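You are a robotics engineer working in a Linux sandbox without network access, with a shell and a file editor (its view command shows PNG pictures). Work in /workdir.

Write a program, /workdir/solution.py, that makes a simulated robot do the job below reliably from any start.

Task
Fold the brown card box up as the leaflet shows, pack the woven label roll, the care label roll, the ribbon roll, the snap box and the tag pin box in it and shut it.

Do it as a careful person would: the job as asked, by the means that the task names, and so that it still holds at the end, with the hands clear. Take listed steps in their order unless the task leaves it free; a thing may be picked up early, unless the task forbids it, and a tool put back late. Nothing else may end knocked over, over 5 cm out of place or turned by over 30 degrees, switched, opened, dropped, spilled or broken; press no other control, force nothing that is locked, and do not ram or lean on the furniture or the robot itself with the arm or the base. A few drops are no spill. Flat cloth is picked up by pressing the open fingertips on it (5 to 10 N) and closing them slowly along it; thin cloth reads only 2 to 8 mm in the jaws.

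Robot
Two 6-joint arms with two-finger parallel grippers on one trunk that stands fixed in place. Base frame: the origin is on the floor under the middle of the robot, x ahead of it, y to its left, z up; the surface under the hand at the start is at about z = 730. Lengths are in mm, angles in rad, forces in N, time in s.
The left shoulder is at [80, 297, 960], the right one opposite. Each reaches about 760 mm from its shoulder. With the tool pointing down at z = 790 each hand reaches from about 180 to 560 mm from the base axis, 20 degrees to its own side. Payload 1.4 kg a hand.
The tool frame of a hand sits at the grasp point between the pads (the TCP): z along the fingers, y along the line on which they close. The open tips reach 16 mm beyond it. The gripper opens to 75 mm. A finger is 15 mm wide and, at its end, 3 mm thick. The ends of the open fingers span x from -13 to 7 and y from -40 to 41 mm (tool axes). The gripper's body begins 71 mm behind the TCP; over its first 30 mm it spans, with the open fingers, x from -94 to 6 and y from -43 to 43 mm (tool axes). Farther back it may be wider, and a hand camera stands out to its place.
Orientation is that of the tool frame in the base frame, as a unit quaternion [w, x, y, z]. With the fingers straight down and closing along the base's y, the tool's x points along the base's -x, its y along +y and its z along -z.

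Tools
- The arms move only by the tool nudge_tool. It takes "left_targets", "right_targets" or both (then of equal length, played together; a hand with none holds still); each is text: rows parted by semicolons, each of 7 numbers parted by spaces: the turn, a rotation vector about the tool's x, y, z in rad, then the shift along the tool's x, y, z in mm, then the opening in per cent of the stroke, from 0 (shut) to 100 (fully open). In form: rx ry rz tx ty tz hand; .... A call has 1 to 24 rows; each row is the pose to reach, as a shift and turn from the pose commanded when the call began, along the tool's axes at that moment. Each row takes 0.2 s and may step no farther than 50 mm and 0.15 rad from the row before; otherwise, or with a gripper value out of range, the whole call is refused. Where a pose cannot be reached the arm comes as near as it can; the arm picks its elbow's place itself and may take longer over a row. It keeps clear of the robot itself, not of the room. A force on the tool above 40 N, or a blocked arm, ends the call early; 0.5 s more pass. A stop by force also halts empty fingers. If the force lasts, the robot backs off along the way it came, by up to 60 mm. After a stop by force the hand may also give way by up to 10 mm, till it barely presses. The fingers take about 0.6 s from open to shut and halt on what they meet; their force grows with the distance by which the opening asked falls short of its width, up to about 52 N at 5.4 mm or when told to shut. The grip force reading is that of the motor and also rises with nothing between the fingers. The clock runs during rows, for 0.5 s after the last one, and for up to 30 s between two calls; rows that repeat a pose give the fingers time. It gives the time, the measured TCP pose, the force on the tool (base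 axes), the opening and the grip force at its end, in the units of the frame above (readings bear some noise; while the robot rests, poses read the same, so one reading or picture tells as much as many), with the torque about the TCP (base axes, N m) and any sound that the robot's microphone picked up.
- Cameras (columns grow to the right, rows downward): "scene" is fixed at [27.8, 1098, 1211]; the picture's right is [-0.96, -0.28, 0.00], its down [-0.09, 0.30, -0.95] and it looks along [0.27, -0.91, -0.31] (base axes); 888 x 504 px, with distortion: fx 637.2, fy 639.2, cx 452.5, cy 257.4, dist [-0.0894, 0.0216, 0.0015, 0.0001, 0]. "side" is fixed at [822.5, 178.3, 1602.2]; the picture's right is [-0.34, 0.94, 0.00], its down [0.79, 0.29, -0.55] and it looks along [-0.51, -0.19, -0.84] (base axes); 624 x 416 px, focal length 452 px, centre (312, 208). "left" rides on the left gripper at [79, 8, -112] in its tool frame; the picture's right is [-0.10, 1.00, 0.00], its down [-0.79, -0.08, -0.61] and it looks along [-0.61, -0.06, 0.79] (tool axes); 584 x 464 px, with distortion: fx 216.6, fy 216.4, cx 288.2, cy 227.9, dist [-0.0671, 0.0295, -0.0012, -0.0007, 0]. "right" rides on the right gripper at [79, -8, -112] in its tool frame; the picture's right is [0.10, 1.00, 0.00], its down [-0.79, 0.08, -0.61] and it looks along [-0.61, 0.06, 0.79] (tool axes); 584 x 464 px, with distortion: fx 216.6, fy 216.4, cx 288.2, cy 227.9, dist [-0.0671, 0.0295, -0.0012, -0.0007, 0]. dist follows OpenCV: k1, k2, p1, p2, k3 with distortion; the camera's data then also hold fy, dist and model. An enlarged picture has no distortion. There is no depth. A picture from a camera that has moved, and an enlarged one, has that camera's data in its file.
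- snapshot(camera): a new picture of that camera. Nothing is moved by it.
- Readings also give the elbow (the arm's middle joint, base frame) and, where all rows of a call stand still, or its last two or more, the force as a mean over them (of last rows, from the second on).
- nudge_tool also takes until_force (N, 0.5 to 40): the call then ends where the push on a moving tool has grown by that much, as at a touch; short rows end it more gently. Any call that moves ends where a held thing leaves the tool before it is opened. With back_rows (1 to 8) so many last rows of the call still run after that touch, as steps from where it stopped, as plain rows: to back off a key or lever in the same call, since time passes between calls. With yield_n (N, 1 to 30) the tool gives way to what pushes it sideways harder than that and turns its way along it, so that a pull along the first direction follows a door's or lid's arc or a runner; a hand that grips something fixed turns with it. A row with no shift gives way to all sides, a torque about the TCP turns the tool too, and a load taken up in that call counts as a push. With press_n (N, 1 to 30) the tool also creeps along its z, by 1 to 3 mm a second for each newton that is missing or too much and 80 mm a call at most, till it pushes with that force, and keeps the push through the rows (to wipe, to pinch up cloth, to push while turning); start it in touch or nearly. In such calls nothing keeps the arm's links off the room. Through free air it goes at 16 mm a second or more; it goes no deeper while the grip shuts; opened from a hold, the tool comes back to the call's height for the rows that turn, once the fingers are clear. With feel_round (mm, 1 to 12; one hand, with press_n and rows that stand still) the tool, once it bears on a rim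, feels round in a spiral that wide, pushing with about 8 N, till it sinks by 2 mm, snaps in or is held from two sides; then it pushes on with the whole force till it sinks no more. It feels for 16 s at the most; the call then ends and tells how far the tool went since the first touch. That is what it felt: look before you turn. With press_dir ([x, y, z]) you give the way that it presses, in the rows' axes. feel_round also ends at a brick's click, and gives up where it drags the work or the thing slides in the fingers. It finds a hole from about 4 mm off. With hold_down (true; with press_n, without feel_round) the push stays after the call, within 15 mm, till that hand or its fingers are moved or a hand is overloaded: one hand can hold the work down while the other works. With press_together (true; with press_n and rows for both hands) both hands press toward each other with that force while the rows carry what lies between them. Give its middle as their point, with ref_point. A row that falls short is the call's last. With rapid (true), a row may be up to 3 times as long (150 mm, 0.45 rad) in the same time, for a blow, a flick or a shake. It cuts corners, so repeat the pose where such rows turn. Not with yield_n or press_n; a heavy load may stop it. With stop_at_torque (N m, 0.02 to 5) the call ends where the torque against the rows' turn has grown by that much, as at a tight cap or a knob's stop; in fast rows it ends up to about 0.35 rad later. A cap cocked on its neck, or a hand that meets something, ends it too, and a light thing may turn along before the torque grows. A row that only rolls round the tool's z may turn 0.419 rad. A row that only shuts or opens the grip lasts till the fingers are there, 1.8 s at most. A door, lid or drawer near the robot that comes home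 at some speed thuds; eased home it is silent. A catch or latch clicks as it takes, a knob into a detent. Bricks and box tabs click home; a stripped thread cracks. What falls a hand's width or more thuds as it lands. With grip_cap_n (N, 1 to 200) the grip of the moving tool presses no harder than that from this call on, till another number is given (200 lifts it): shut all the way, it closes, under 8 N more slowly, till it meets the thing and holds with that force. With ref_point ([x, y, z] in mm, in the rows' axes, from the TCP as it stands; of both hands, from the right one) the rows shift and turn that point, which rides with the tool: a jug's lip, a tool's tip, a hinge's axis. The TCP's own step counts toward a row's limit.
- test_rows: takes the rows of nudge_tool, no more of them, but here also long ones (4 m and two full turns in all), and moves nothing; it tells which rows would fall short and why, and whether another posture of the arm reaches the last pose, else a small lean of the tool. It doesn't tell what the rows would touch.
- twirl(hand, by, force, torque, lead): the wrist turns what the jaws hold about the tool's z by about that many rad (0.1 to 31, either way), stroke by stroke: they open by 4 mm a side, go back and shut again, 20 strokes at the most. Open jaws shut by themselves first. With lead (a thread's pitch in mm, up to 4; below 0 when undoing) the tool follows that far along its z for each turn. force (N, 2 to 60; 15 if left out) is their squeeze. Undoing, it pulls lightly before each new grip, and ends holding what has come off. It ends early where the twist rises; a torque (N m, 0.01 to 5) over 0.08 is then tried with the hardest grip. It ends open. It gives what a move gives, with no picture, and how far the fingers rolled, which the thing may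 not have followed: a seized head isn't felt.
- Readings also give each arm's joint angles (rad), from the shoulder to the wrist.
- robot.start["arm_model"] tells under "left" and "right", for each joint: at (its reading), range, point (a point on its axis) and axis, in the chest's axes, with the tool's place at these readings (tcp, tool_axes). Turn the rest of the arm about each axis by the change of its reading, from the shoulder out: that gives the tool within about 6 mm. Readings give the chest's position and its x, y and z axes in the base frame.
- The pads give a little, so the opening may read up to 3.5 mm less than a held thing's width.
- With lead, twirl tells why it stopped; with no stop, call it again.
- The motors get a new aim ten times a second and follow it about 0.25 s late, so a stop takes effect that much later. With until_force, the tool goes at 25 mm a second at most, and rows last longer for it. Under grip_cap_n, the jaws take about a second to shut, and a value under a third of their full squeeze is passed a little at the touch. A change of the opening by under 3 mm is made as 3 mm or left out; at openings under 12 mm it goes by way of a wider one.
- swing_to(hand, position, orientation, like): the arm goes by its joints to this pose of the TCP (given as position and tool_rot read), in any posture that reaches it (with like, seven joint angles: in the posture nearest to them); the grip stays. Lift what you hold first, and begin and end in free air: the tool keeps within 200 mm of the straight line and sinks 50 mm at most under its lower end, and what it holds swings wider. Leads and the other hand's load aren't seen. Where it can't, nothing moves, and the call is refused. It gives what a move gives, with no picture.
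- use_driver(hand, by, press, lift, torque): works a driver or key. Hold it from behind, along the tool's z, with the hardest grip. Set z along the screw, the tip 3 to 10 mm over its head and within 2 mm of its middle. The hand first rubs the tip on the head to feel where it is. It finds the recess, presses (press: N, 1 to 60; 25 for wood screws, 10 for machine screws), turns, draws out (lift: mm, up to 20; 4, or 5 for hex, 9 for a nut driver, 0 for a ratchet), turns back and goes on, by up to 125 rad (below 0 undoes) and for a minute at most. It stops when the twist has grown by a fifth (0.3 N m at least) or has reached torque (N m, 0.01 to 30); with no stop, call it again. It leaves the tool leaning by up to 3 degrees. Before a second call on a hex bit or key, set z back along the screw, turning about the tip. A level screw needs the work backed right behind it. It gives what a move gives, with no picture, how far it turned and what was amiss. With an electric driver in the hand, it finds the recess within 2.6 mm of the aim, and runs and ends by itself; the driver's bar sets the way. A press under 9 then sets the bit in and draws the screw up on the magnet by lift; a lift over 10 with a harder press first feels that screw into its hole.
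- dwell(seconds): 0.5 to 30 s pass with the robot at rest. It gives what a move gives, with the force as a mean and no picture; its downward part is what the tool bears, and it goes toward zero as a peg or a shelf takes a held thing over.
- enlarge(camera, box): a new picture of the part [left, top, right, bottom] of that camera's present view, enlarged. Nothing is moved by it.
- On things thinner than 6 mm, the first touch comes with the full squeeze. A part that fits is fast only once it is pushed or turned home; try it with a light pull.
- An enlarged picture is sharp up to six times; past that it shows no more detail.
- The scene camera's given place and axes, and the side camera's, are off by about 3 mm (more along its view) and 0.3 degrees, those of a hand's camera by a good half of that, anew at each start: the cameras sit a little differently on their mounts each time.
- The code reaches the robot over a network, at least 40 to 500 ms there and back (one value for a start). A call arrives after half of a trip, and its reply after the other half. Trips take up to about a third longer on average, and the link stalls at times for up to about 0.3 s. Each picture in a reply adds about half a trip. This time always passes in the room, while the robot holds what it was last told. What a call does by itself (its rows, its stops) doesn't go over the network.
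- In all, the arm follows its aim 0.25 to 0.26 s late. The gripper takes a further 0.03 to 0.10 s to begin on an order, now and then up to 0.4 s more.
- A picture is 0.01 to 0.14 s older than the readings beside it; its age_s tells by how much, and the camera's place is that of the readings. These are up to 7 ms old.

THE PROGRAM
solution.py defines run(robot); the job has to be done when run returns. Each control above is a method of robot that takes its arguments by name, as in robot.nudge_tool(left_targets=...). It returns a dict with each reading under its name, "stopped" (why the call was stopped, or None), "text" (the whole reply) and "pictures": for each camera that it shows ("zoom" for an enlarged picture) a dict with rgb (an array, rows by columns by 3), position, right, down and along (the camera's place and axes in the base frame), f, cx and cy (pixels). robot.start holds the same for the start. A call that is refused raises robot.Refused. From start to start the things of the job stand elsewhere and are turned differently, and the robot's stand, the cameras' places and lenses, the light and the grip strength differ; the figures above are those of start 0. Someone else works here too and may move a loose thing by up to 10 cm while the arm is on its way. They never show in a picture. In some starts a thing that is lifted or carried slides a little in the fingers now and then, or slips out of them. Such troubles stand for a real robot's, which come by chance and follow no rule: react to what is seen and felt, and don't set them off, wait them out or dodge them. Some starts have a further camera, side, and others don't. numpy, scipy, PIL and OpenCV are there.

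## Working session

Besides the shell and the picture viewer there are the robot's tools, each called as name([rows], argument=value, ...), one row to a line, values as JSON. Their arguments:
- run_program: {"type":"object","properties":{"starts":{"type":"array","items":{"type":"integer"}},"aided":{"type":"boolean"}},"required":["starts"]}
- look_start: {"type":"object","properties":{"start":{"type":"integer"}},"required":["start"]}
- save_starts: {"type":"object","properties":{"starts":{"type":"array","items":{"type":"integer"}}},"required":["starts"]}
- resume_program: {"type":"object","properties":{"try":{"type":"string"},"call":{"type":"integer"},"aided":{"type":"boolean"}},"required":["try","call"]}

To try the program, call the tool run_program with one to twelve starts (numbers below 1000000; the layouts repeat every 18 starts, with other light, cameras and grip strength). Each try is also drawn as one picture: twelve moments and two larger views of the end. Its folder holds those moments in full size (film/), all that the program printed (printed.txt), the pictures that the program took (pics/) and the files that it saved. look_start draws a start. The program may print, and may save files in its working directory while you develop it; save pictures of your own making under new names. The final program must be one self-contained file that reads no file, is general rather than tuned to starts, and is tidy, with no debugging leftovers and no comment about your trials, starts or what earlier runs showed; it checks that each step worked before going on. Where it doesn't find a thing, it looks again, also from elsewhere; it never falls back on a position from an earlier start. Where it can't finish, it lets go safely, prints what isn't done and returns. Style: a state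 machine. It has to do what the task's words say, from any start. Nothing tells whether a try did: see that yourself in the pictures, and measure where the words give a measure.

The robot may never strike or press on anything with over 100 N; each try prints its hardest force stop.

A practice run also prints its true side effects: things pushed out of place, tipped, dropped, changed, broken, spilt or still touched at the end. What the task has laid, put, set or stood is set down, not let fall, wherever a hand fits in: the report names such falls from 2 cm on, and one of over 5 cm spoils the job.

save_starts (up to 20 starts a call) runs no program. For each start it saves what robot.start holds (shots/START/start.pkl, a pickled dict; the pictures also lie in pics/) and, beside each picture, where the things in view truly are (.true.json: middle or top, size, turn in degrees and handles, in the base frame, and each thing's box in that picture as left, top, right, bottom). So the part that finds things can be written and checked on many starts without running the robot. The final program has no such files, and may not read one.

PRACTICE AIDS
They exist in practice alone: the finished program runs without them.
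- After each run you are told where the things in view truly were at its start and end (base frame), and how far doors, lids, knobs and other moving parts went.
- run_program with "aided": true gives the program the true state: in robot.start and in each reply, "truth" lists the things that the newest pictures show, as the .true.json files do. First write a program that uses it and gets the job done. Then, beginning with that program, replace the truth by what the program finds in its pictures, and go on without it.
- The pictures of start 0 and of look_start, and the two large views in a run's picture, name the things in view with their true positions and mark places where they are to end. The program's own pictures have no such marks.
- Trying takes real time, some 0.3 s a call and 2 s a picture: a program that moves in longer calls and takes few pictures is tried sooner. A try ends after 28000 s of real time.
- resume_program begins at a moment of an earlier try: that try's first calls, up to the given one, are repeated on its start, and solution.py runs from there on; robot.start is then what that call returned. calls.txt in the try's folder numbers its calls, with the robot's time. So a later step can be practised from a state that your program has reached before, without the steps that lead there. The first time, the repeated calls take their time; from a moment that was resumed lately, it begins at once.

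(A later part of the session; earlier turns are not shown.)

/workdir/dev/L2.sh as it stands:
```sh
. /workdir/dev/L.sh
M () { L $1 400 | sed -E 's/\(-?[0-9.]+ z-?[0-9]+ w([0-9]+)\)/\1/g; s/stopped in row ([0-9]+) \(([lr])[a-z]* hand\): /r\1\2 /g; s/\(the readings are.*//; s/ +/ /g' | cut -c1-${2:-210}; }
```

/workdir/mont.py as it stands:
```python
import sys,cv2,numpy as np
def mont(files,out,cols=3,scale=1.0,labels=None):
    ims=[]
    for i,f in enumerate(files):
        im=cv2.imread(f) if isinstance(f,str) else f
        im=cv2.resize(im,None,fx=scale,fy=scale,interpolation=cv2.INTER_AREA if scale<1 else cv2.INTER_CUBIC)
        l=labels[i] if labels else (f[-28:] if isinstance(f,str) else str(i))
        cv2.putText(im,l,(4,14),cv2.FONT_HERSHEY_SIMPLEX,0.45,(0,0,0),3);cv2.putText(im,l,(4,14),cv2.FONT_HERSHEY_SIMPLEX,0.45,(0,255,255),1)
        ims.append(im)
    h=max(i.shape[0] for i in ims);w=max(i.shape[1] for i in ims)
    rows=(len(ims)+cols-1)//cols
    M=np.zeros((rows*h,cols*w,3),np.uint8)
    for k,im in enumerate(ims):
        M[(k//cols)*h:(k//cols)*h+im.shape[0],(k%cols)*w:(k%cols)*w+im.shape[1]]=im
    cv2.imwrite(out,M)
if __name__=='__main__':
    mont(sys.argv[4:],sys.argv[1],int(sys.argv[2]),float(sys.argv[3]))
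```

View /workdir/v/w202.png

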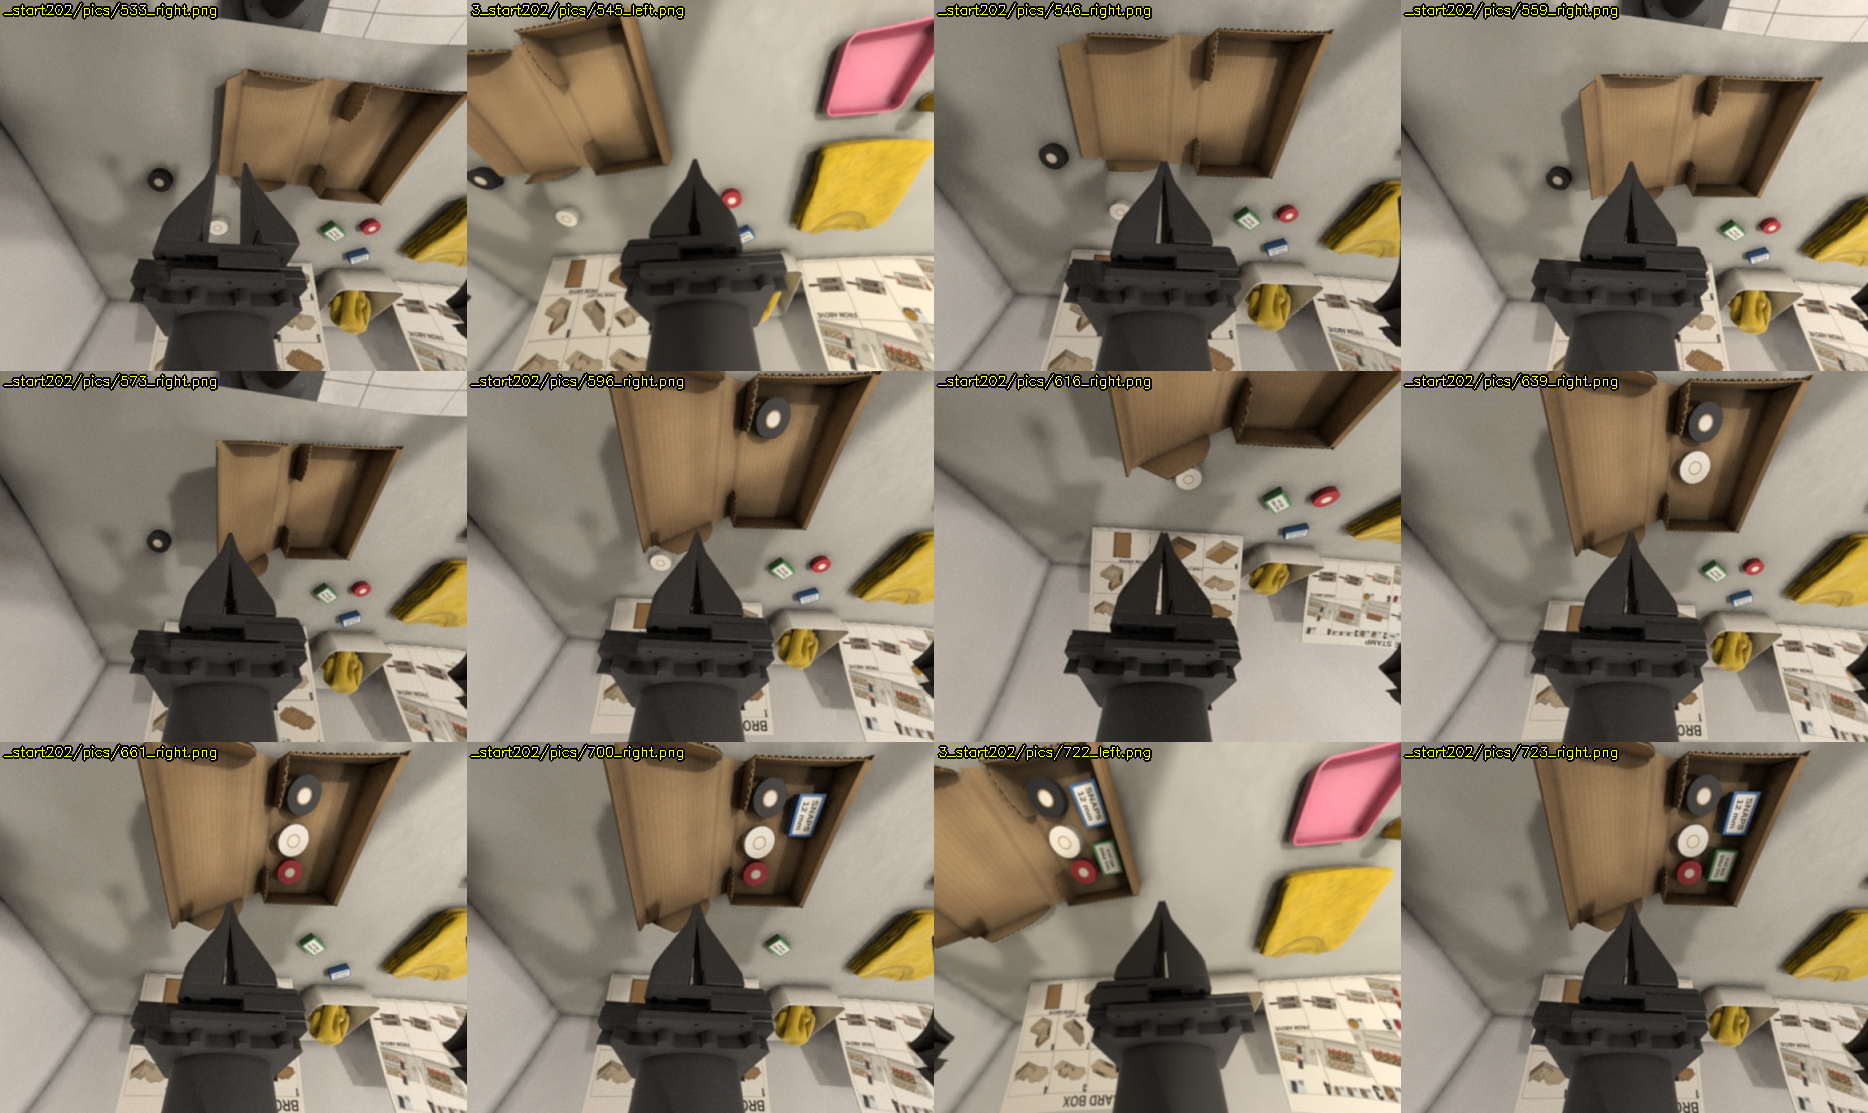

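```bash
cd /workdir; P=runs/143_start202/pics; python3 mont.py v/w202b.png 4 0.8 $P/465_left.png $P/466_right.png $P/469_right.png $P/486_right.png $P/501_left.png $P/502_right.png $P/505_right.png $P/521_right.png $P/532_left.png $P/533_right.png $P/536_left.png $P/550_right.png; sed -n '414,510p' runs/143_start202/calls.txt | cut -c1-40 | tr '\n' '|'
```

```text
414 756.6 s nudge_tool|415 756.8 s snapshot|416 757.1 s snapshot|417 762.9 s nudge_tool|418 763.8 s nudge_tool|419 763.9 s snapshot|420 765.7 s nudge_tool|421 766.8 s nudge_tool|422 768.3 s nudge_tool|423 769.8 s nudge_tool|424 771.7 s nudge_tool|425 772.8 s nudge_tool|426 775.1 s nudge_tool|427 777.9 s nudge_tool|428 779.6 s nudge_tool|429 780.7 s nudge_tool|430 782.6 s nudge_tool|431 785.1 s nudge_tool|432 791.4 s nudge_tool|433 795.1 s nudge_tool|434 796.0 s nudge_tool|435 796.1 s snapshot|436 799.3 s nudge_tool|437 801.0 s nudge_tool|438 802.3 s nudge_tool|439 806.4 s nudge_tool|440 807.7 s nudge_tool|441 809.0 s nudge_tool|442 810.3 s nudge_tool|443 811.6 s nudge_tool|444 814.9 s nudge_tool|445 818.0 s nudge_tool|446 820.3 s nudge_tool|447 826.2 s nudge_tool|448 827.2 s nudge_tool|449 827.4 s snapshot|450 827.7 s snapshot|451 831.1 s nudge_tool|452 832.0 s nudge_tool|453 832.2 s snapshot|454 834.0 s nudge_tool|455 835.1 s nudge_tool|456 836.6 s nudge_tool|457 838.0 s nudge_tool|458 839.8 s nudge_tool|459 840.8 s nudge_tool|460 842.7 s nudge_tool|461 845.4 s nudge_tool|462 847.4 s nudge_tool|463 848.5 s nudge_tool|464 850.4 s nudge_tool|465 852.7 s nudge_tool|466 862.9 s nudge_tool|467 863.8 s nudge_tool|468 864.0 s snapshot|469 867.1 s nudge_tool|470 868.8 s nudge_tool|471 870.2 s nudge_tool|472 874.3 s nudge_tool|473 875.6 s nudge_tool|474 876.9 s nudge_tool|475 879.0 s nudge_tool|476 881.3 s nudge_tool|477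 883.8 s nudge_tool|478 884.7 s nudge_tool|479 884.9 s snapshot|480 885.2 s snapshot|481 888.2 s nudge_tool|482 889.0 s nudge_tool|483 889.2 s snapshot|484 891.2 s nudge_tool|485 894.3 s nudge_tool|486 896.2 s nudge_tool|487 897.2 s nudge_tool|488 898.4 s nudge_tool|489 901.5 s nudge_tool|490 903.8 s nudge_tool|491 904.7 s nudge_tool|492 904.9 s snapshot|493 905.2 s snapshot|494 910.8 s nudge_tool|495 911.7 s nudge_tool|496 911.9 s snapshot|497 915.0 s nudge_tool|498 918.3 s nudge_tool|499 922.5 s nudge_tool|500 925.4 s nudge_tool|501 927.6 s nudge_tool|502 931.6 s nudge_tool|503 932.5 s nudge_tool|504 932.6 s snapshot|505 933.0 s snapshot|506 940.0 s nudge_tool|507 940.9 s nudge_tool|508 941.0 s snapshot|509 941.4 s snapshot|510 944.2 s nudge_tool|
```

View /workdir/v/w202b.png

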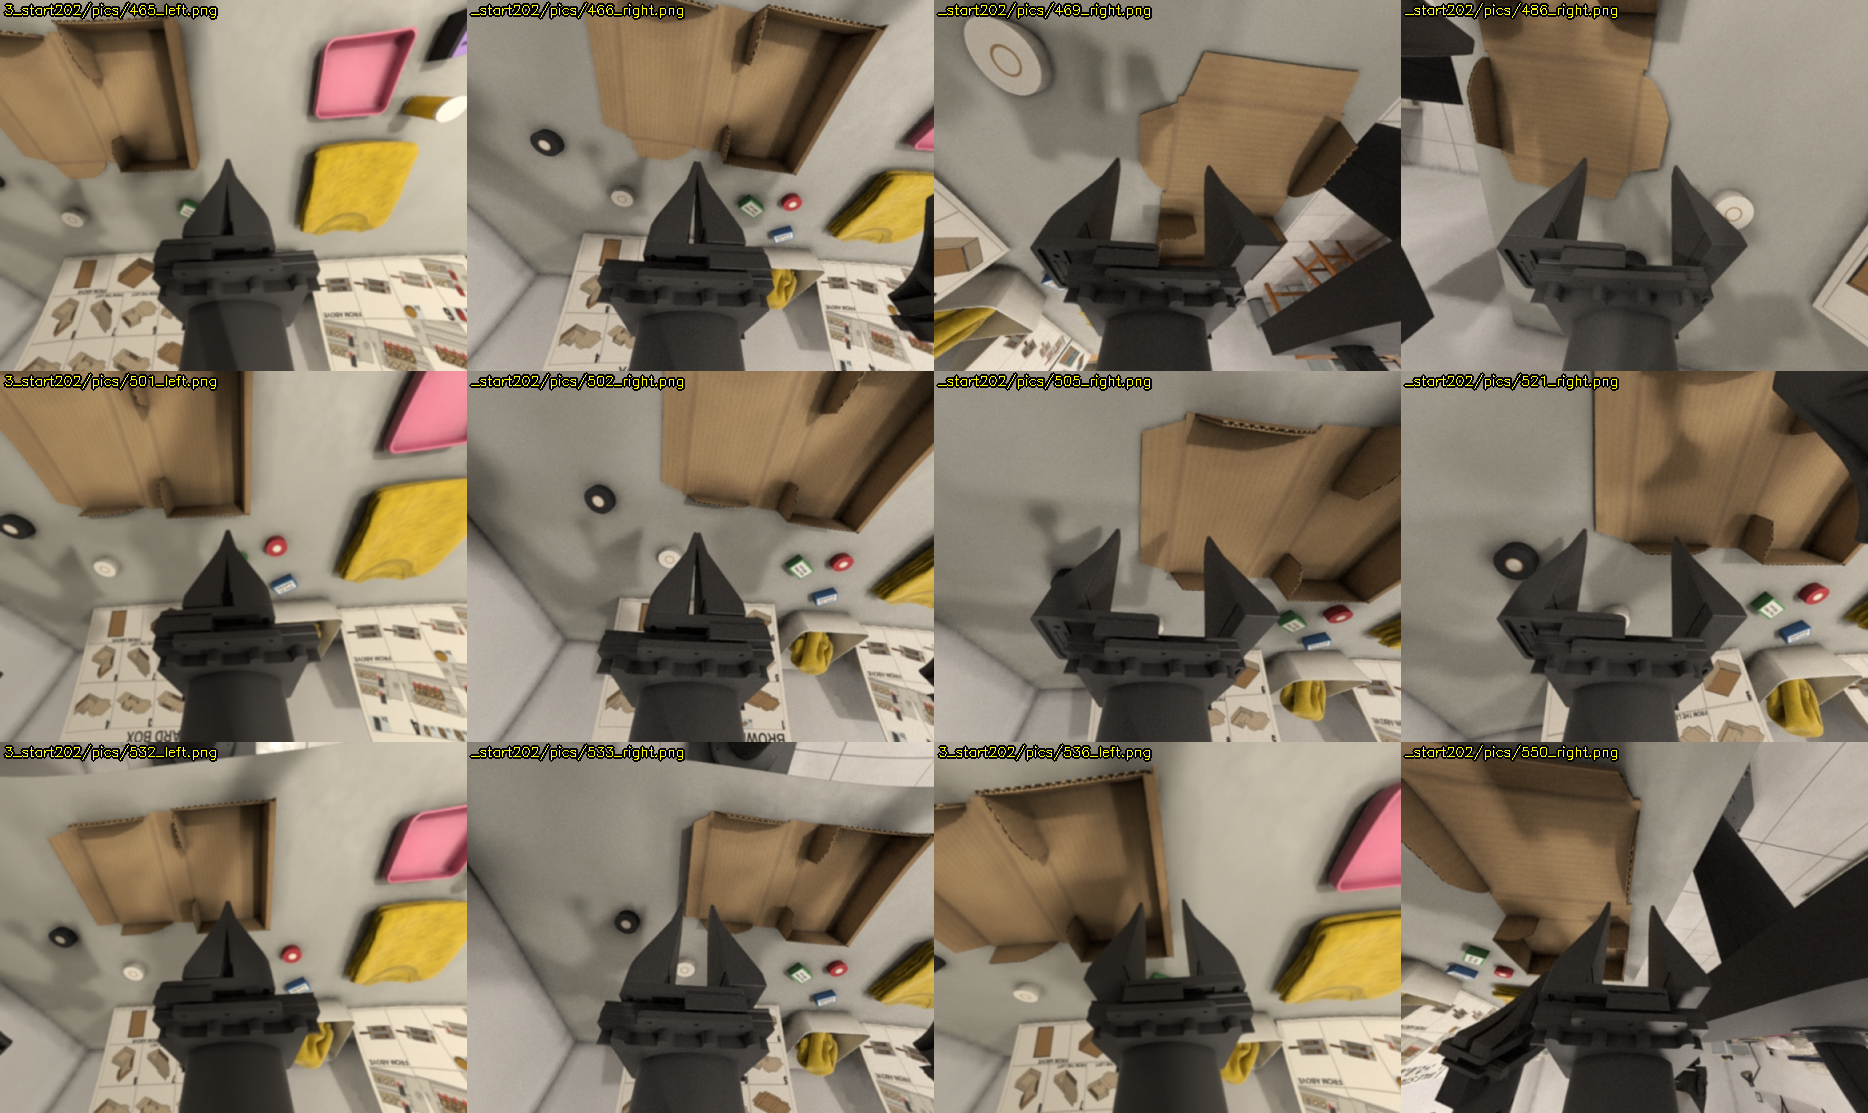

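```bash
cd /workdir; cp solution.py v/keep_final.py; cmp solution.py v/checkpoint2.py && echo same; rm -rf v/src19; cp -r src v/src19; cat > solution.py <<'EOF'
def run(robot):
    print('probe')
EOF
```

```text
same
```

resume_program(try="143_start202", call=450)

```text
start 202: the program ran to its end; ended at 828 s after 0 calls; force stops 0; side effects: none; picture: runs/144_start202/film.png
truly, at the start (base frame, mm): brown card box middle [379.0, 28.0, 731.0], turned 177.0 degrees; woven label roll middle [491.0, -284.0, 739.0], turned 12.0 degrees; brown card box inside top [379.0, 26.0, 733.0], turned 177.0 degrees; care label roll middle [602.0, -163.0, 740.0], turned -83.0 degrees; ribbon roll middle [576.0, 24.0, 738.0], turned -171.0 degrees; snap box middle [693.0, 242.0, 740.0], turned 122.0 degrees; tag pin box middle [600.0, 123.0, 740.0], turned -125.0 degrees; spare label bundle middle [335.0, 522.0, 742.0], turned -84.0 degrees; small square tray middle [370.0, 410.0, 741.0], turned -90.0 degrees; thread reel middle [415.0, 520.0, 757.0], turned 90.0 degrees; brown card box lid flap middle [367.0, -225.0, 731.0], turned to 0.0 degrees (shut 90.0, open 0.0); folded yellow t-shirt middle [575.0, 450.0, 761.0], turned -89.0 degrees; folded yellow t-shirt middle [585.0, 454.0, 740.0], turned -91.0 degrees; brown card box inner wall middle [386.0, 168.0, 731.0], turned to 0.0 degrees (shut 90.0, open 0.0); brown card box right lid wing middle [262.0, -143.0, 731.0], turned to 0.0 degrees (shut 90.0, open 0.0); brown card box right front ear middle [264.0, 125.0, 731.0], turned to -0.0 degrees (shut 90.0, open 0.0)
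truly, at the end (base frame, mm): brown card box middle [387.0, 94.0, 732.0], turned 178.0 degrees; woven label roll middle [491.0, -284.0, 739.0], turned 12.0 degrees; brown card box inside top [387.0, 92.0, 733.0], turned 178.0 degrees; care label roll middle [602.0, -163.0, 740.0], turned -83.0 degrees; ribbon roll middle [577.0, 213.0, 738.0], turned -140.0 degrees; snap box middle [693.0, 242.0, 740.0], turned 122.0 degrees; tag pin box middle [600.0, 123.0, 740.0], turned -125.0 degrees; brown card box wall top middle [389.0, 157.0, 777.0], turned to 89.3 degrees (shut 90.0, open 0.0); brown card box left front ear middle [457.0, 155.0, 753.0], turned to 89.6 degrees (shut 90.0, open 0.0); brown card box left side middle [483.0, 90.0, 754.0], turned to 91.1 degrees (shut 90.0, open 0.0); brown card box inner wall middle [389.0, 153.0, 755.0], turned to 89.8 degrees (shut 90.0, open 0.0); brown card box front wall middle [389.0, 161.0, 754.0], turned to 89.4 degrees (shut 90.0, open 0.0); brown card box left lid wing middle [470.0, -85.0, 748.0], turned to 97.5 degrees (shut 90.0, open 0.0); brown card box left back ear middle [455.0, 27.0, 754.0], turned to 87.8 degrees (shut 90.0, open 0.0); brown card box lid middle [381.0, -79.0, 731.0], turned to 0.1 degrees (shut 90.0, open 0.0); brown card box lid flap middle [378.0, -159.0, 732.0], turned to 0.3 degrees (shut 90.0, open 0.0)
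truly, parts that move: brown card box lid flap turns from 90 (shut) to 0 (open) degrees: 0 at the start, 0 to 0.3 on the way, 0.3 at the end; brown card box inner wall turns from 90 (shut) to 0 (open) degrees: 0 at the start, -0.5 to 108.5 on the way, 89.8 at the end; brown card box right lid wing turns from 90 (shut) to 0 (open) degrees: 0 at the start, 0 to 172 on the way, 96.7 at the end; brown card box right front ear turns from 90 (shut) to 0 (open) degrees: -0 at the start, -78.8 to 167.6 on the way, 89.6 at the end; brown card box wall top turns from 90 (shut) to 0 (open) degrees: -0 at the start, -0.2 to 99.1 on the way, 89.3 at the end; brown card box front wall turns from 90 (shut) to 0 (open) degrees: -0 at the start, -0.2 to 91.3 on the way, 89.4 at the end; brown card box back wall turns from 90 (shut) to 0 (open) degrees: -0 at the start, -1.6 to 6.1 on the way, -0.2 at the end; brown card box lid turns from 90 (shut) to 0 (open) degrees: -0 at the start, -0.1 to 0.8 on the way, 0.1 at the end
probe
```

resume_program(try="143_start202", call=518)

```text
start 202: the program ran to its end; ended at 960 s after 0 calls; force stops 0; side effects: none; picture: runs/145_start202/film.png
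truly, at the start (base frame, mm): brown card box middle [379.0, 28.0, 731.0], turned 177.0 degrees; woven label roll middle [491.0, -284.0, 739.0], turned 12.0 degrees; brown card box inside top [379.0, 26.0, 733.0], turned 177.0 degrees; care label roll middle [602.0, -163.0, 740.0], turned -83.0 degrees; ribbon roll middle [576.0, 24.0, 738.0], turned -171.0 degrees; snap box middle [693.0, 242.0, 740.0], turned 122.0 degrees; tag pin box middle [600.0, 123.0, 740.0], turned -125.0 degrees; spare label bundle middle [335.0, 522.0, 742.0], turned -84.0 degrees; small square tray middle [370.0, 410.0, 741.0], turned -90.0 degrees; thread reel middle [415.0, 520.0, 757.0], turned 90.0 degrees; brown card box lid flap middle [367.0, -225.0, 731.0], turned to 0.0 degrees (shut 90.0, open 0.0); folded yellow t-shirt middle [575.0, 450.0, 761.0], turned -89.0 degrees; folded yellow t-shirt middle [585.0, 454.0, 740.0], turned -91.0 degrees; brown card box inner wall middle [386.0, 168.0, 731.0], turned to 0.0 degrees (shut 90.0, open 0.0); brown card box right lid wing middle [262.0, -143.0, 731.0], turned to 0.0 degrees (shut 90.0, open 0.0); brown card box right front ear middle [264.0, 125.0, 731.0], turned to -0.0 degrees (shut 90.0, open 0.0)
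truly, at the end (base frame, mm): brown card box middle [381.0, 27.0, 731.0], turned -175.0 degrees; woven label roll middle [491.0, -284.0, 739.0], turned 12.0 degrees; brown card box inside top [381.0, 25.0, 733.0], turned -175.0 degrees; care label roll middle [602.0, -163.0, 740.0], turned -83.0 degrees; ribbon roll middle [577.0, 213.0, 738.0], turned -140.0 degrees; snap box middle [693.0, 242.0, 740.0], turned 122.0 degrees; tag pin box middle [600.0, 123.0, 740.0], turned -125.0 degrees; brown card box lid flap middle [396.0, -163.0, 861.0], turned to 51.6 degrees (shut 90.0, open 0.0); brown card box lid middle [393.0, -119.0, 802.0], turned to 0.6 degrees (shut 90.0, open 0.0); brown card box right lid wing middle [300.0, -117.0, 817.0], turned to 89.6 degrees (shut 90.0, open 0.0); brown card box wall top middle [376.0, 91.0, 777.0], turned to 89.0 degrees (shut 90.0, open 0.0); brown card box left lid wing middle [485.0, -102.0, 817.0], turned to 85.7 degrees (shut 90.0, open 0.0); brown card box inner wall middle [377.0, 87.0, 755.0], turned to 90.1 degrees (shut 90.0, open 0.0); brown card box front wall middle [376.0, 94.0, 754.0], turned to 89.3 degrees (shut 90.0, open 0.0); brown card box right front ear middle [309.0, 85.0, 753.0], turned to 89.6 degrees (shut 90.0, open 0.0); brown card box back wall middle [388.0, -56.0, 746.0], turned to 41.2 degrees (shut 90.0, open 0.0)
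truly, parts that move: brown card box lid flap turns from 90 (shut) to 0 (open) degrees: 0 at the start, 0 to 104.1 on the way, 51.6 at the end; brown card box inner wall turns from 90 (shut) to 0 (open) degrees: 0 at the start, 0 to 91 on the way, 90.1 at the end; brown card box right lid wing turns from 90 (shut) to 0 (open) degrees: 0 at the start, 0 to 96.7 on the way, 89.6 at the end; brown card box right front ear turns from 90 (shut) to 0 (open) degrees: -0 at the start, -0 to 89.6 on the way, 89.6 at the end; brown card box wall top turns from 90 (shut) to 0 (open) degrees: 89.3 at the start, 88.8 to 89.6 on the way, 89 at the end; brown card box left side turns from 90 (shut) to 0 (open) degrees: 91.1 at the start, 91 to 91.1 on the way, 91 at the end; brown card box front wall turns from 90 (shut) to 0 (open) degrees: 89.4 at the start, 89.3 to 90.7 on the way, 89.3 at the end; brown card box left lid wing turns from 90 (shut) to 0 (open) degrees: 97.5 at the start, 85.7 to 97.5 on the way, 85.7 at the end
probe
```

resume_program(try="143_start202", call=672)

```text
start 202: the program ran to its end; ended at 1230 s after 0 calls; force stops 0; side effects: trim satin was dropped, not set down; care label roll was let fall 19 cm into its place; picture: runs/146_start202/film.png
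truly, at the start (base frame, mm): brown card box middle [379.0, 28.0, 731.0], turned 177.0 degrees; woven label roll middle [491.0, -284.0, 739.0], turned 12.0 degrees; brown card box inside top [379.0, 26.0, 733.0], turned 177.0 degrees; care label roll middle [602.0, -163.0, 740.0], turned -83.0 degrees; ribbon roll middle [576.0, 24.0, 738.0], turned -171.0 degrees; snap box middle [693.0, 242.0, 740.0], turned 122.0 degrees; tag pin box middle [600.0, 123.0, 740.0], turned -125.0 degrees; spare label bundle middle [335.0, 522.0, 742.0], turned -84.0 degrees; small square tray middle [370.0, 410.0, 741.0], turned -90.0 degrees; thread reel middle [415.0, 520.0, 757.0], turned 90.0 degrees; brown card box lid flap middle [367.0, -225.0, 731.0], turned to 0.0 degrees (shut 90.0, open 0.0); folded yellow t-shirt middle [575.0, 450.0, 761.0], turned -89.0 degrees; folded yellow t-shirt middle [585.0, 454.0, 740.0], turned -91.0 degrees; brown card box inner wall middle [386.0, 168.0, 731.0], turned to 0.0 degrees (shut 90.0, open 0.0); brown card box right lid wing middle [262.0, -143.0, 731.0], turned to 0.0 degrees (shut 90.0, open 0.0); brown card box right front ear middle [264.0, 125.0, 731.0], turned to -0.0 degrees (shut 90.0, open 0.0)
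truly, at the end (base frame, mm): brown card box middle [382.0, 27.0, 731.0], turned -176.0 degrees; woven label roll middle [326.0, -4.0, 742.0], turned 61.0 degrees; brown card box inside top [383.0, 25.0, 733.0], turned -176.0 degrees; care label roll middle [521.0, -160.0, 740.0], turned -105.0 degrees; ribbon roll middle [432.0, 8.0, 741.0], turned -152.0 degrees; snap box middle [338.0, 55.0, 743.0], turned 6.0 degrees; tag pin box middle [414.0, 59.0, 743.0], turned -176.0 degrees; brown card box lid flap middle [398.0, -177.0, 848.0], turned to 51.6 degrees (shut 90.0, open 0.0); brown card box wall top middle [378.0, 90.0, 777.0], turned to 89.0 degrees (shut 90.0, open 0.0); brown card box front wall middle [377.0, 93.0, 754.0], turned to 89.4 degrees (shut 90.0, open 0.0); brown card box inner wall middle [378.0, 86.0, 755.0], turned to 90.1 degrees (shut 90.0, open 0.0); brown card box right front ear middle [310.0, 85.0, 753.0], turned to 89.6 degrees (shut 90.0, open 0.0); brown card box lid middle [394.0, -126.0, 794.0], turned to -0.5 degrees (shut 90.0, open 0.0); brown card box right side middle [287.0, 19.0, 754.0], turned to 91.5 degrees (shut 90.0, open 0.0); brown card box right lid wing middle [302.0, -126.0, 809.0], turned to 89.6 degrees (shut 90.0, open 0.0); brown card box left lid wing middle [486.0, -111.0, 809.0], turned to 85.9 degrees (shut 90.0, open 0.0)
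truly, parts that move: brown card box lid flap turns from 90 (shut) to 0 (open) degrees: 0 at the start, 0 to 51.6 on the way, 51.6 at the end; brown card box inner wall turns from 90 (shut) to 0 (open) degrees: 0 at the start, 0 to 90.1 on the way, 90.1 at the end; brown card box right lid wing turns from 90 (shut) to 0 (open) degrees: 0 at the start, 0 to 89.6 on the way, 89.6 at the end; brown card box right front ear turns from 90 (shut) to 0 (open) degrees: -0 at the start, -0 to 89.6 on the way, 89.6 at the end; brown card box lid turns from 90 (shut) to 0 (open) degrees: 0.6 at the start, -0.5 to 0.6 on the way, -0.5 at the end; brown card box wall top turns from 90 (shut) to 0 (open) degrees: 89 at the start, 89 to 89 on the way, 89 at the end; brown card box left lid wing turns from 90 (shut) to 0 (open) degrees: 85.7 at the start, 85.7 to 85.9 on the way, 85.9 at the end; brown card box front wall turns from 90 (shut) to 0 (open) degrees: 89.3 at the start, 89.3 to 89.4 on the way, 89.4 at the end
probe
```

```bash
cd /workdir; cp v/checkpoint2.py solution.py; cat dev/T.sh; ls dev; sed -n '1,400p' runs/140_start100/printed.txt | tail -45 | cut -c1-230
```

```text
. /workdir/dev/L2.sh
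# counts of operations and the trouble lines
T () { echo "== $1: $(M $1 300 | grep -oE '> (prise|bend|fold_ear|set_panel|lift_front False|roll_front|seat_front|slide_box|tow_box|lift_back|press_lid|pick_up|search|withdraw|[A-Za-z_.]*(shut|raise_back))' | sort | uniq -c | awk '{printf "%s%s ",$3,$1}')$(grep -E '^(DONE|Not|stopped at)' $1/printed.txt | cut -c1-90)"; M $1 600 | grep -B1 -E "^(survey|clear|sides|ears|front|cover|back|pack|shut|check): " | grep -v '^--' | sed -E 's/ITEM@[^I]*//g; s/STOP@[0-9]+ r[0-9]+[lr] the held t? ?//g' | cut -c1-${2:-150}; }
6_old_ctx12.py
F.sh
L.sh
L2.sh
T.sh
__pycache__
caps_fit.py
core.py
cw.py
dry.py
dryall.sh
edge.py
edge2.py
edge3.py
edge4.py
far.py
first.py
fp.py
fric_fit.py
h10.py
hooks.py
itest.py
kin.py
layouts.py
lock.pkl
log.sh
mload.py
mtest.py
off.py
ops.py
ops2.py
others.py
plan.py
prog.py
scan.py
selfcoll_fit.py
sub.py
t1.py
t2.py
t3.py
t4.py
t5.py
t_items.py
tail.py
top.py
v.py
vis.py
w2.py
w3.py
wtest.py
x.py
x_b.py
x_blk.py
x_block.py
x_direct.py
x_draw.py
x_left.py
x_lid.py
x_lock.py
x_lock2.py
x_prise.py
x_st.py
x_stop.py
x_text.py
x_text2.py
x_zoom.py
xp.py
hold care label roll slot (right,0,1.05) s4
> pick_up (care label roll,right,0,1.05)
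> set_down [524 -338 730 z 0.0 0.0] None way n26 zmax130 s3 to [326 -1 733 z 0.0 0.0] LOOK@608 0.959 (0.959) [-8.8  2.9  0.5] clr [56. 24.]
  @617  1.00 381,27,184 [-8.3  2.1  0.1] ITEM@617 wlr 1.85 [-9.  3.] 0 ITEM@617 clr 4.14 [-9.  2.] 0
[617]
hold ribbon roll slot (left,42,5.5) s7
> pick_up (ribbon roll,left,42,5.5) ITEM@620 rr 1.99 [-11.   3.] 0 ITEM@622 rr 1.69 [-13.   5.] 0
> set_down [631 29 730 z 0.0 0.0] None way n10 zmax60 s25 to [438 7 733 z 0.0 0.0] LOOK@630 0.969 (0.969) [-8.4  1.1  0.2] rr [-56.  24.]
  @639  0.99 380,27,184 [-8.5  1.6 -0. ] ITEM@639 wlr 2.13 [-9.  1.] 0 ITEM@639 clr 4.08 [-9.  2.] 0 ITEM@639 wlr 1.86 [-9.  2.] 0 ITEM@639 clr 4.07 [-9.  2.] 0 rr [-61.  24.]
[639]
hold snap box slot (left,37,3.14) s-7
hold snap box spot (left,47,4.71) s10
> pick_up (snap box,left,47,4.71) ITEM@642 sb 1.48 [-10.   1.] -0.5 ITEM@644 sb 1.47 [-12.   0.] -2
pack: the fingers did not get round the snap box
> withdraw
  @653  0.90 372,27,185 [-5.4  2.9 -0.3]
[653]
hold snap box slot (left,42,4.71) s-10
hold snap box spot (left,37,3.14) s12
> pick_up (snap box,left,37,3.14)
> set_down [631 108 730 z 0.0 0.0] way n6 zmax34 s18 to [549 151 730 z 0.0 0.0]
[669]
hold snap box slot (left,24,1.57) s14
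> pick_up (snap box,left,24,1.57) ITEM@672 sb 1.5 [-9.  3.] 1.5 ITEM@674 sb 1.49 [-9.  4.] -3
> set_down [548 157 730 z 0.0 0.0] None way n12 zmax62 s25 to [332 51 733 z 0.0 0.0] LOOK@682 0.82 (0.82) [-8.1  1.9 -0. ] sb [ 38. -27.]
  @691  0.99 368,27,185 [-8.8  2.7  0.2] ITEM@691 wlr 2.14 [-9.  2.] 0 ITEM@691 clr 4.34 [-9.  2.] 0 ITEM@691 rr 2.03 [-9.  3.] 0 ITEM@691 sb 1.36 [-9.  2.] 0.5 ITEM@691 wlr 1.86 [-9.  3.] 0 ITEM@691 clr 4.69 [-9.  3.] 0 sb [ 40. 
[691]
hold tag pin box slot (left,37,4.71) s-2
hold tag pin box spot (left,37,4.71) s8
> pick_up (tag pin box,left,37,4.71) ITEM@694 tpb 1.49 [-9.  5.] -4 ITEM@696 tpb 1.46 [-9.  6.] -1
> set_down [651 173 730 z 0.0 0.0] way n6 zmax34 s25 to [561 127 730 z 0.0 0.0]
[707]
hold tag pin box slot (left,16,4.71) s14
> pick_up (tag pin box,left,16,4.71) ITEM@710 tpb 1.5 [-9.  1.] 1.5 ITEM@712 tpb 1.48 [-9.  1.] 1.5
> set_down [564 124 730 z 0.0 0.0] None way n9 zmax62 s22 to [404 57 733 z 0.0 0.0] LOOK@720 0.856 (0.856) [-8.6  1.2 -0.1] tpb [-38. -27.]
  @729  0.99 369,27,185 [-8.4  2.6  0.2] ITEM@729 wlr 2.13 [-9.  2.] 0 ITEM@729 clr 4.31 [-9.  3.] 0 ITEM@729 rr 2.02 [-9.  3.] 0 ITEM@729 wlr 1.88 [-9.  3.] 0 ITEM@729 clr 4.75 [-9.  3.] 0 tpb [-37. -30.]
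[729]
[729]
  @733  0.94 368,26,185 [-9.4  2.4  0.4] back=41 lid=1/1 flap=61/62
> lid True R s25 (0,0,-1,0) L s16 (0,0,-1,0) gap51 LOOK@737 0.921 (0.921) [-8.5  2.9  0.3] LOOK@746 0.927 (0.927) [-8.7  3.7 -0.4]
[755]
  @761  1.00 370,29,186 [-8.5  2.7 -0.3] back=86/87 lid=95/95 flap=92/84
  @765  0.97 367,29,185 [-11.1   3.3  -0.5] rs=92 ls=88 flap=92/84
DONE 766 1318.1
                                                                                                                                                                                                                                      
```

```bash
cd /workdir; cat build.py
```

```text
"""python3 build.py [dev key=value ...]: join src/*.py into solution.py (tidy; with dev, hooks are appended)."""
import ast,glob,re,sys,io,tokenize,textwrap
W=110
class Fix(ast._Unparser):
    def visit_BinOp(s,n):
        if isinstance(n.op,ast.Pow) and isinstance(n.right,ast.Constant):
            with s.require_parens(ast._Precedence.POWER,n):
                s.set_precedence(ast._Precedence.POWER.next(),n.left);s.traverse(n.left);s.write('**');s.traverse(n.right)
        else: super().visit_BinOp(n)
    def visit_Return(s,n):
        s.fill('return')
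        if n.value:
            s.write(' ')
            if isinstance(n.value,ast.Tuple) and len(n.value.elts)>1: s.items_view(s.traverse,n.value.elts)
            else: s.traverse(n.value)
    def visit_Assign(s,n):
        if isinstance(n.value,ast.Tuple) and isinstance(n.targets[0],ast.Tuple):
            s.fill();s.items_view(s.traverse,n.targets[0].elts);s.write(' = ');s.items_view(s.traverse,n.value.elts)
        else: super().visit_Assign(n)
    def visit_Call(s,n):
        if len(n.args)==1 and not n.keywords and isinstance(n.args[0],ast.GeneratorExp):
            s.set_precedence(ast._Precedence.ATOM,n.func);s.traverse(n.func);s.traverse(n.args[0])
        else: super().visit_Call(n)
def toks(t):
    d=0;out=[]
    try:
        for k in tokenize.generate_tokens(io.StringIO(t).readline):
            if k.type==tokenize.OP and k.string in ')]}': d-=1
            out.append((k,d))
            if k.type==tokenize.OP and k.string in '([{': d+=1
    except tokenize.TokenError: pass
    return out
def pieces(t):
    T=toks(t);top=[k for k,d in T if d==0]
    if any(k.string=='for' for k in top):
        f=[k.start[1] for k in top if k.string=='for'][0];c=[k.start[1] for k in top if k.string in('for','if') and k.start[1]>=f];kind='for'
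    elif any(k.string==',' and k.type==tokenize.OP for k in top): c=[k.end[1] for k in top if k.string==',' and k.type==tokenize.OP];kind=','
    else:
        kind='op';c=[]
        for ops in(('if','else'),('or',),('and',),('+','-'),('&','|'),('*','@','/')):
            c=[k.start[1] for k in top if k.string in ops and t[k.start[1]-1:k.start[1]]==' ' and t[k.end[1]:k.end[1]+1]==' ']
            if c: break
    return [t[a:b].strip() for a,b in zip([0]+c,c+[len(t)]) if t[a:b].strip()],kind
def inner(t,ind):
    if len(ind+t)<=W: return [ind+t]
    P,kind=pieces(t)
    if len(P)==1: return wrapline(t,ind,True)
    if kind==',' and max(map(len,P))<24: 
        out=[ind+P[0]]
        for p in P[1:]:
            if len(out[-1])+1+len(p)<=W: out[-1]+=' '+p
            else: out.append(ind+p)
        return out
    if kind==',' and not P[-1].endswith(',') and not P[-1].startswith('*'): P[-1]+=','
    return [l for p in P for l in([ind+p] if len(ind+p)<=W else inner(p,ind) if len(pieces(p.rstrip(','))[0])>1 and kind!=',' else wrapline(p,ind,True))]
def wrapline(t,ind,nested=False):
    if len(ind+t)<=W: return [ind+t]
    T=toks(t);pairs=[];a=None
    for k,d in T:
        if d==0 and k.type==tokenize.OP and k.string in '([{': a=k.end[1]
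        if d==0 and k.type==tokenize.OP and k.string in ')]}': pairs.append((a,k.start[1]))
    good=[p for p in pairs if len(ind)+p[0]<=W and len(ind)+len(t)-p[1]<=W and p[1]-p[0]>len(t)*.45]
    m=None if nested else re.match(r'(return |(?:el)?if |while |[\w.,\[\] ]+? [-+*&|]?= )(.*?)(:?)$',t)
    if not good and m: return [ind+m[1]+'(']+inner(m[2],ind+'    ')+[ind+')'+m[3]]
    good=good or [p for p in pairs if p[1]>p[0]]
    if not good: return [ind+t]
    a,b=max(good,key=lambda p:p[1]-p[0]);return [ind+t[:a]]+inner(t[a:b],ind+'    ')+[ind+t[b:]]
def tidy(src):
    out=[];doc=False;prev=''
    for line in Fix().visit(ast.parse(src)).split('\n'):
        t=line.strip();ind=line[:len(line)-len(line.lstrip())];q=t.count('"""')
        if doc or q: out.append(line);doc^=q==1;prev=t if not doc else prev;continue
        if not t: continue
        m=re.match(r'''['"]([§#]) (.*)['"]$''',t);head=t.startswith(('def ','class ','@'))
        top=[l for l in out if l and not l.startswith((' ',')',']','}','#'))]
        last=out[-1] if out else ''
        if m and m[1]=='§': out+=['','','# '+'-'*(W-2),'# '+m[2],'# '+'-'*(W-2)];continue
        if last.startswith('# -'): out+=['','']if head else ['']
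        elif last.strip().startswith(('@','#')): pass
        elif not ind and(head or top and top[-1].startswith(('def ','class '))): out+=['','']
        elif head and not last.endswith(':'): out.append('')
        elif head and last.strip().startswith('class'): pass
        elif ind and closed(out,ind): out.append('')
        elif not ind and(m or t.startswith('import ') and(last.endswith('"""') or t=='import cv2') or last.startswith('from scipy') and not t.startswith('from')): out.append('')
        out+=[ind+'# '+l for l in textwrap.wrap(m[2],W-2-len(ind))] if m else wrapline(t,ind)
    return '\n'.join(out)+'\n'
def closed(out,ind):
    """a nested def has just ended"""
    if len(out[-1])-len(out[-1].lstrip())<=len(ind) and not out[-1].strip().startswith((')',']','}')): return False
    for l in out[::-1]:
        if l.strip() and len(l)-len(l.lstrip())<=len(ind) and not l.strip().startswith((')',']','}')): return l.startswith(ind+'def ')
def source(): return ''.join(open(f).read() for f in sorted(glob.glob('/workdir/src/*.py')))
if __name__=='__main__':
    src=source();t=tidy(src)
    strip=lambda s:re.sub(r"Expr\(value=Constant\(value=['\"][§#] .*?['\"]\)\), ",'',ast.dump(ast.parse(s)))
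    assert strip(src)==strip(t),'format changed the code'
    open('/workdir/dev/prog.py','w').write(t)
    if 'dev' in sys.argv: t+='\nOPT=%r\n'%dict(a.split('=',1) for a in sys.argv[2:])+open('/workdir/dev/tail.py').read()
    if len(sys.argv)>1: open('/workdir/solution.py','w').write(t)
    print(t.count('\n'),'lines; long:',[i+1 for i,l in enumerate(tidy(src).split('\n')) if len(l)>W])
```

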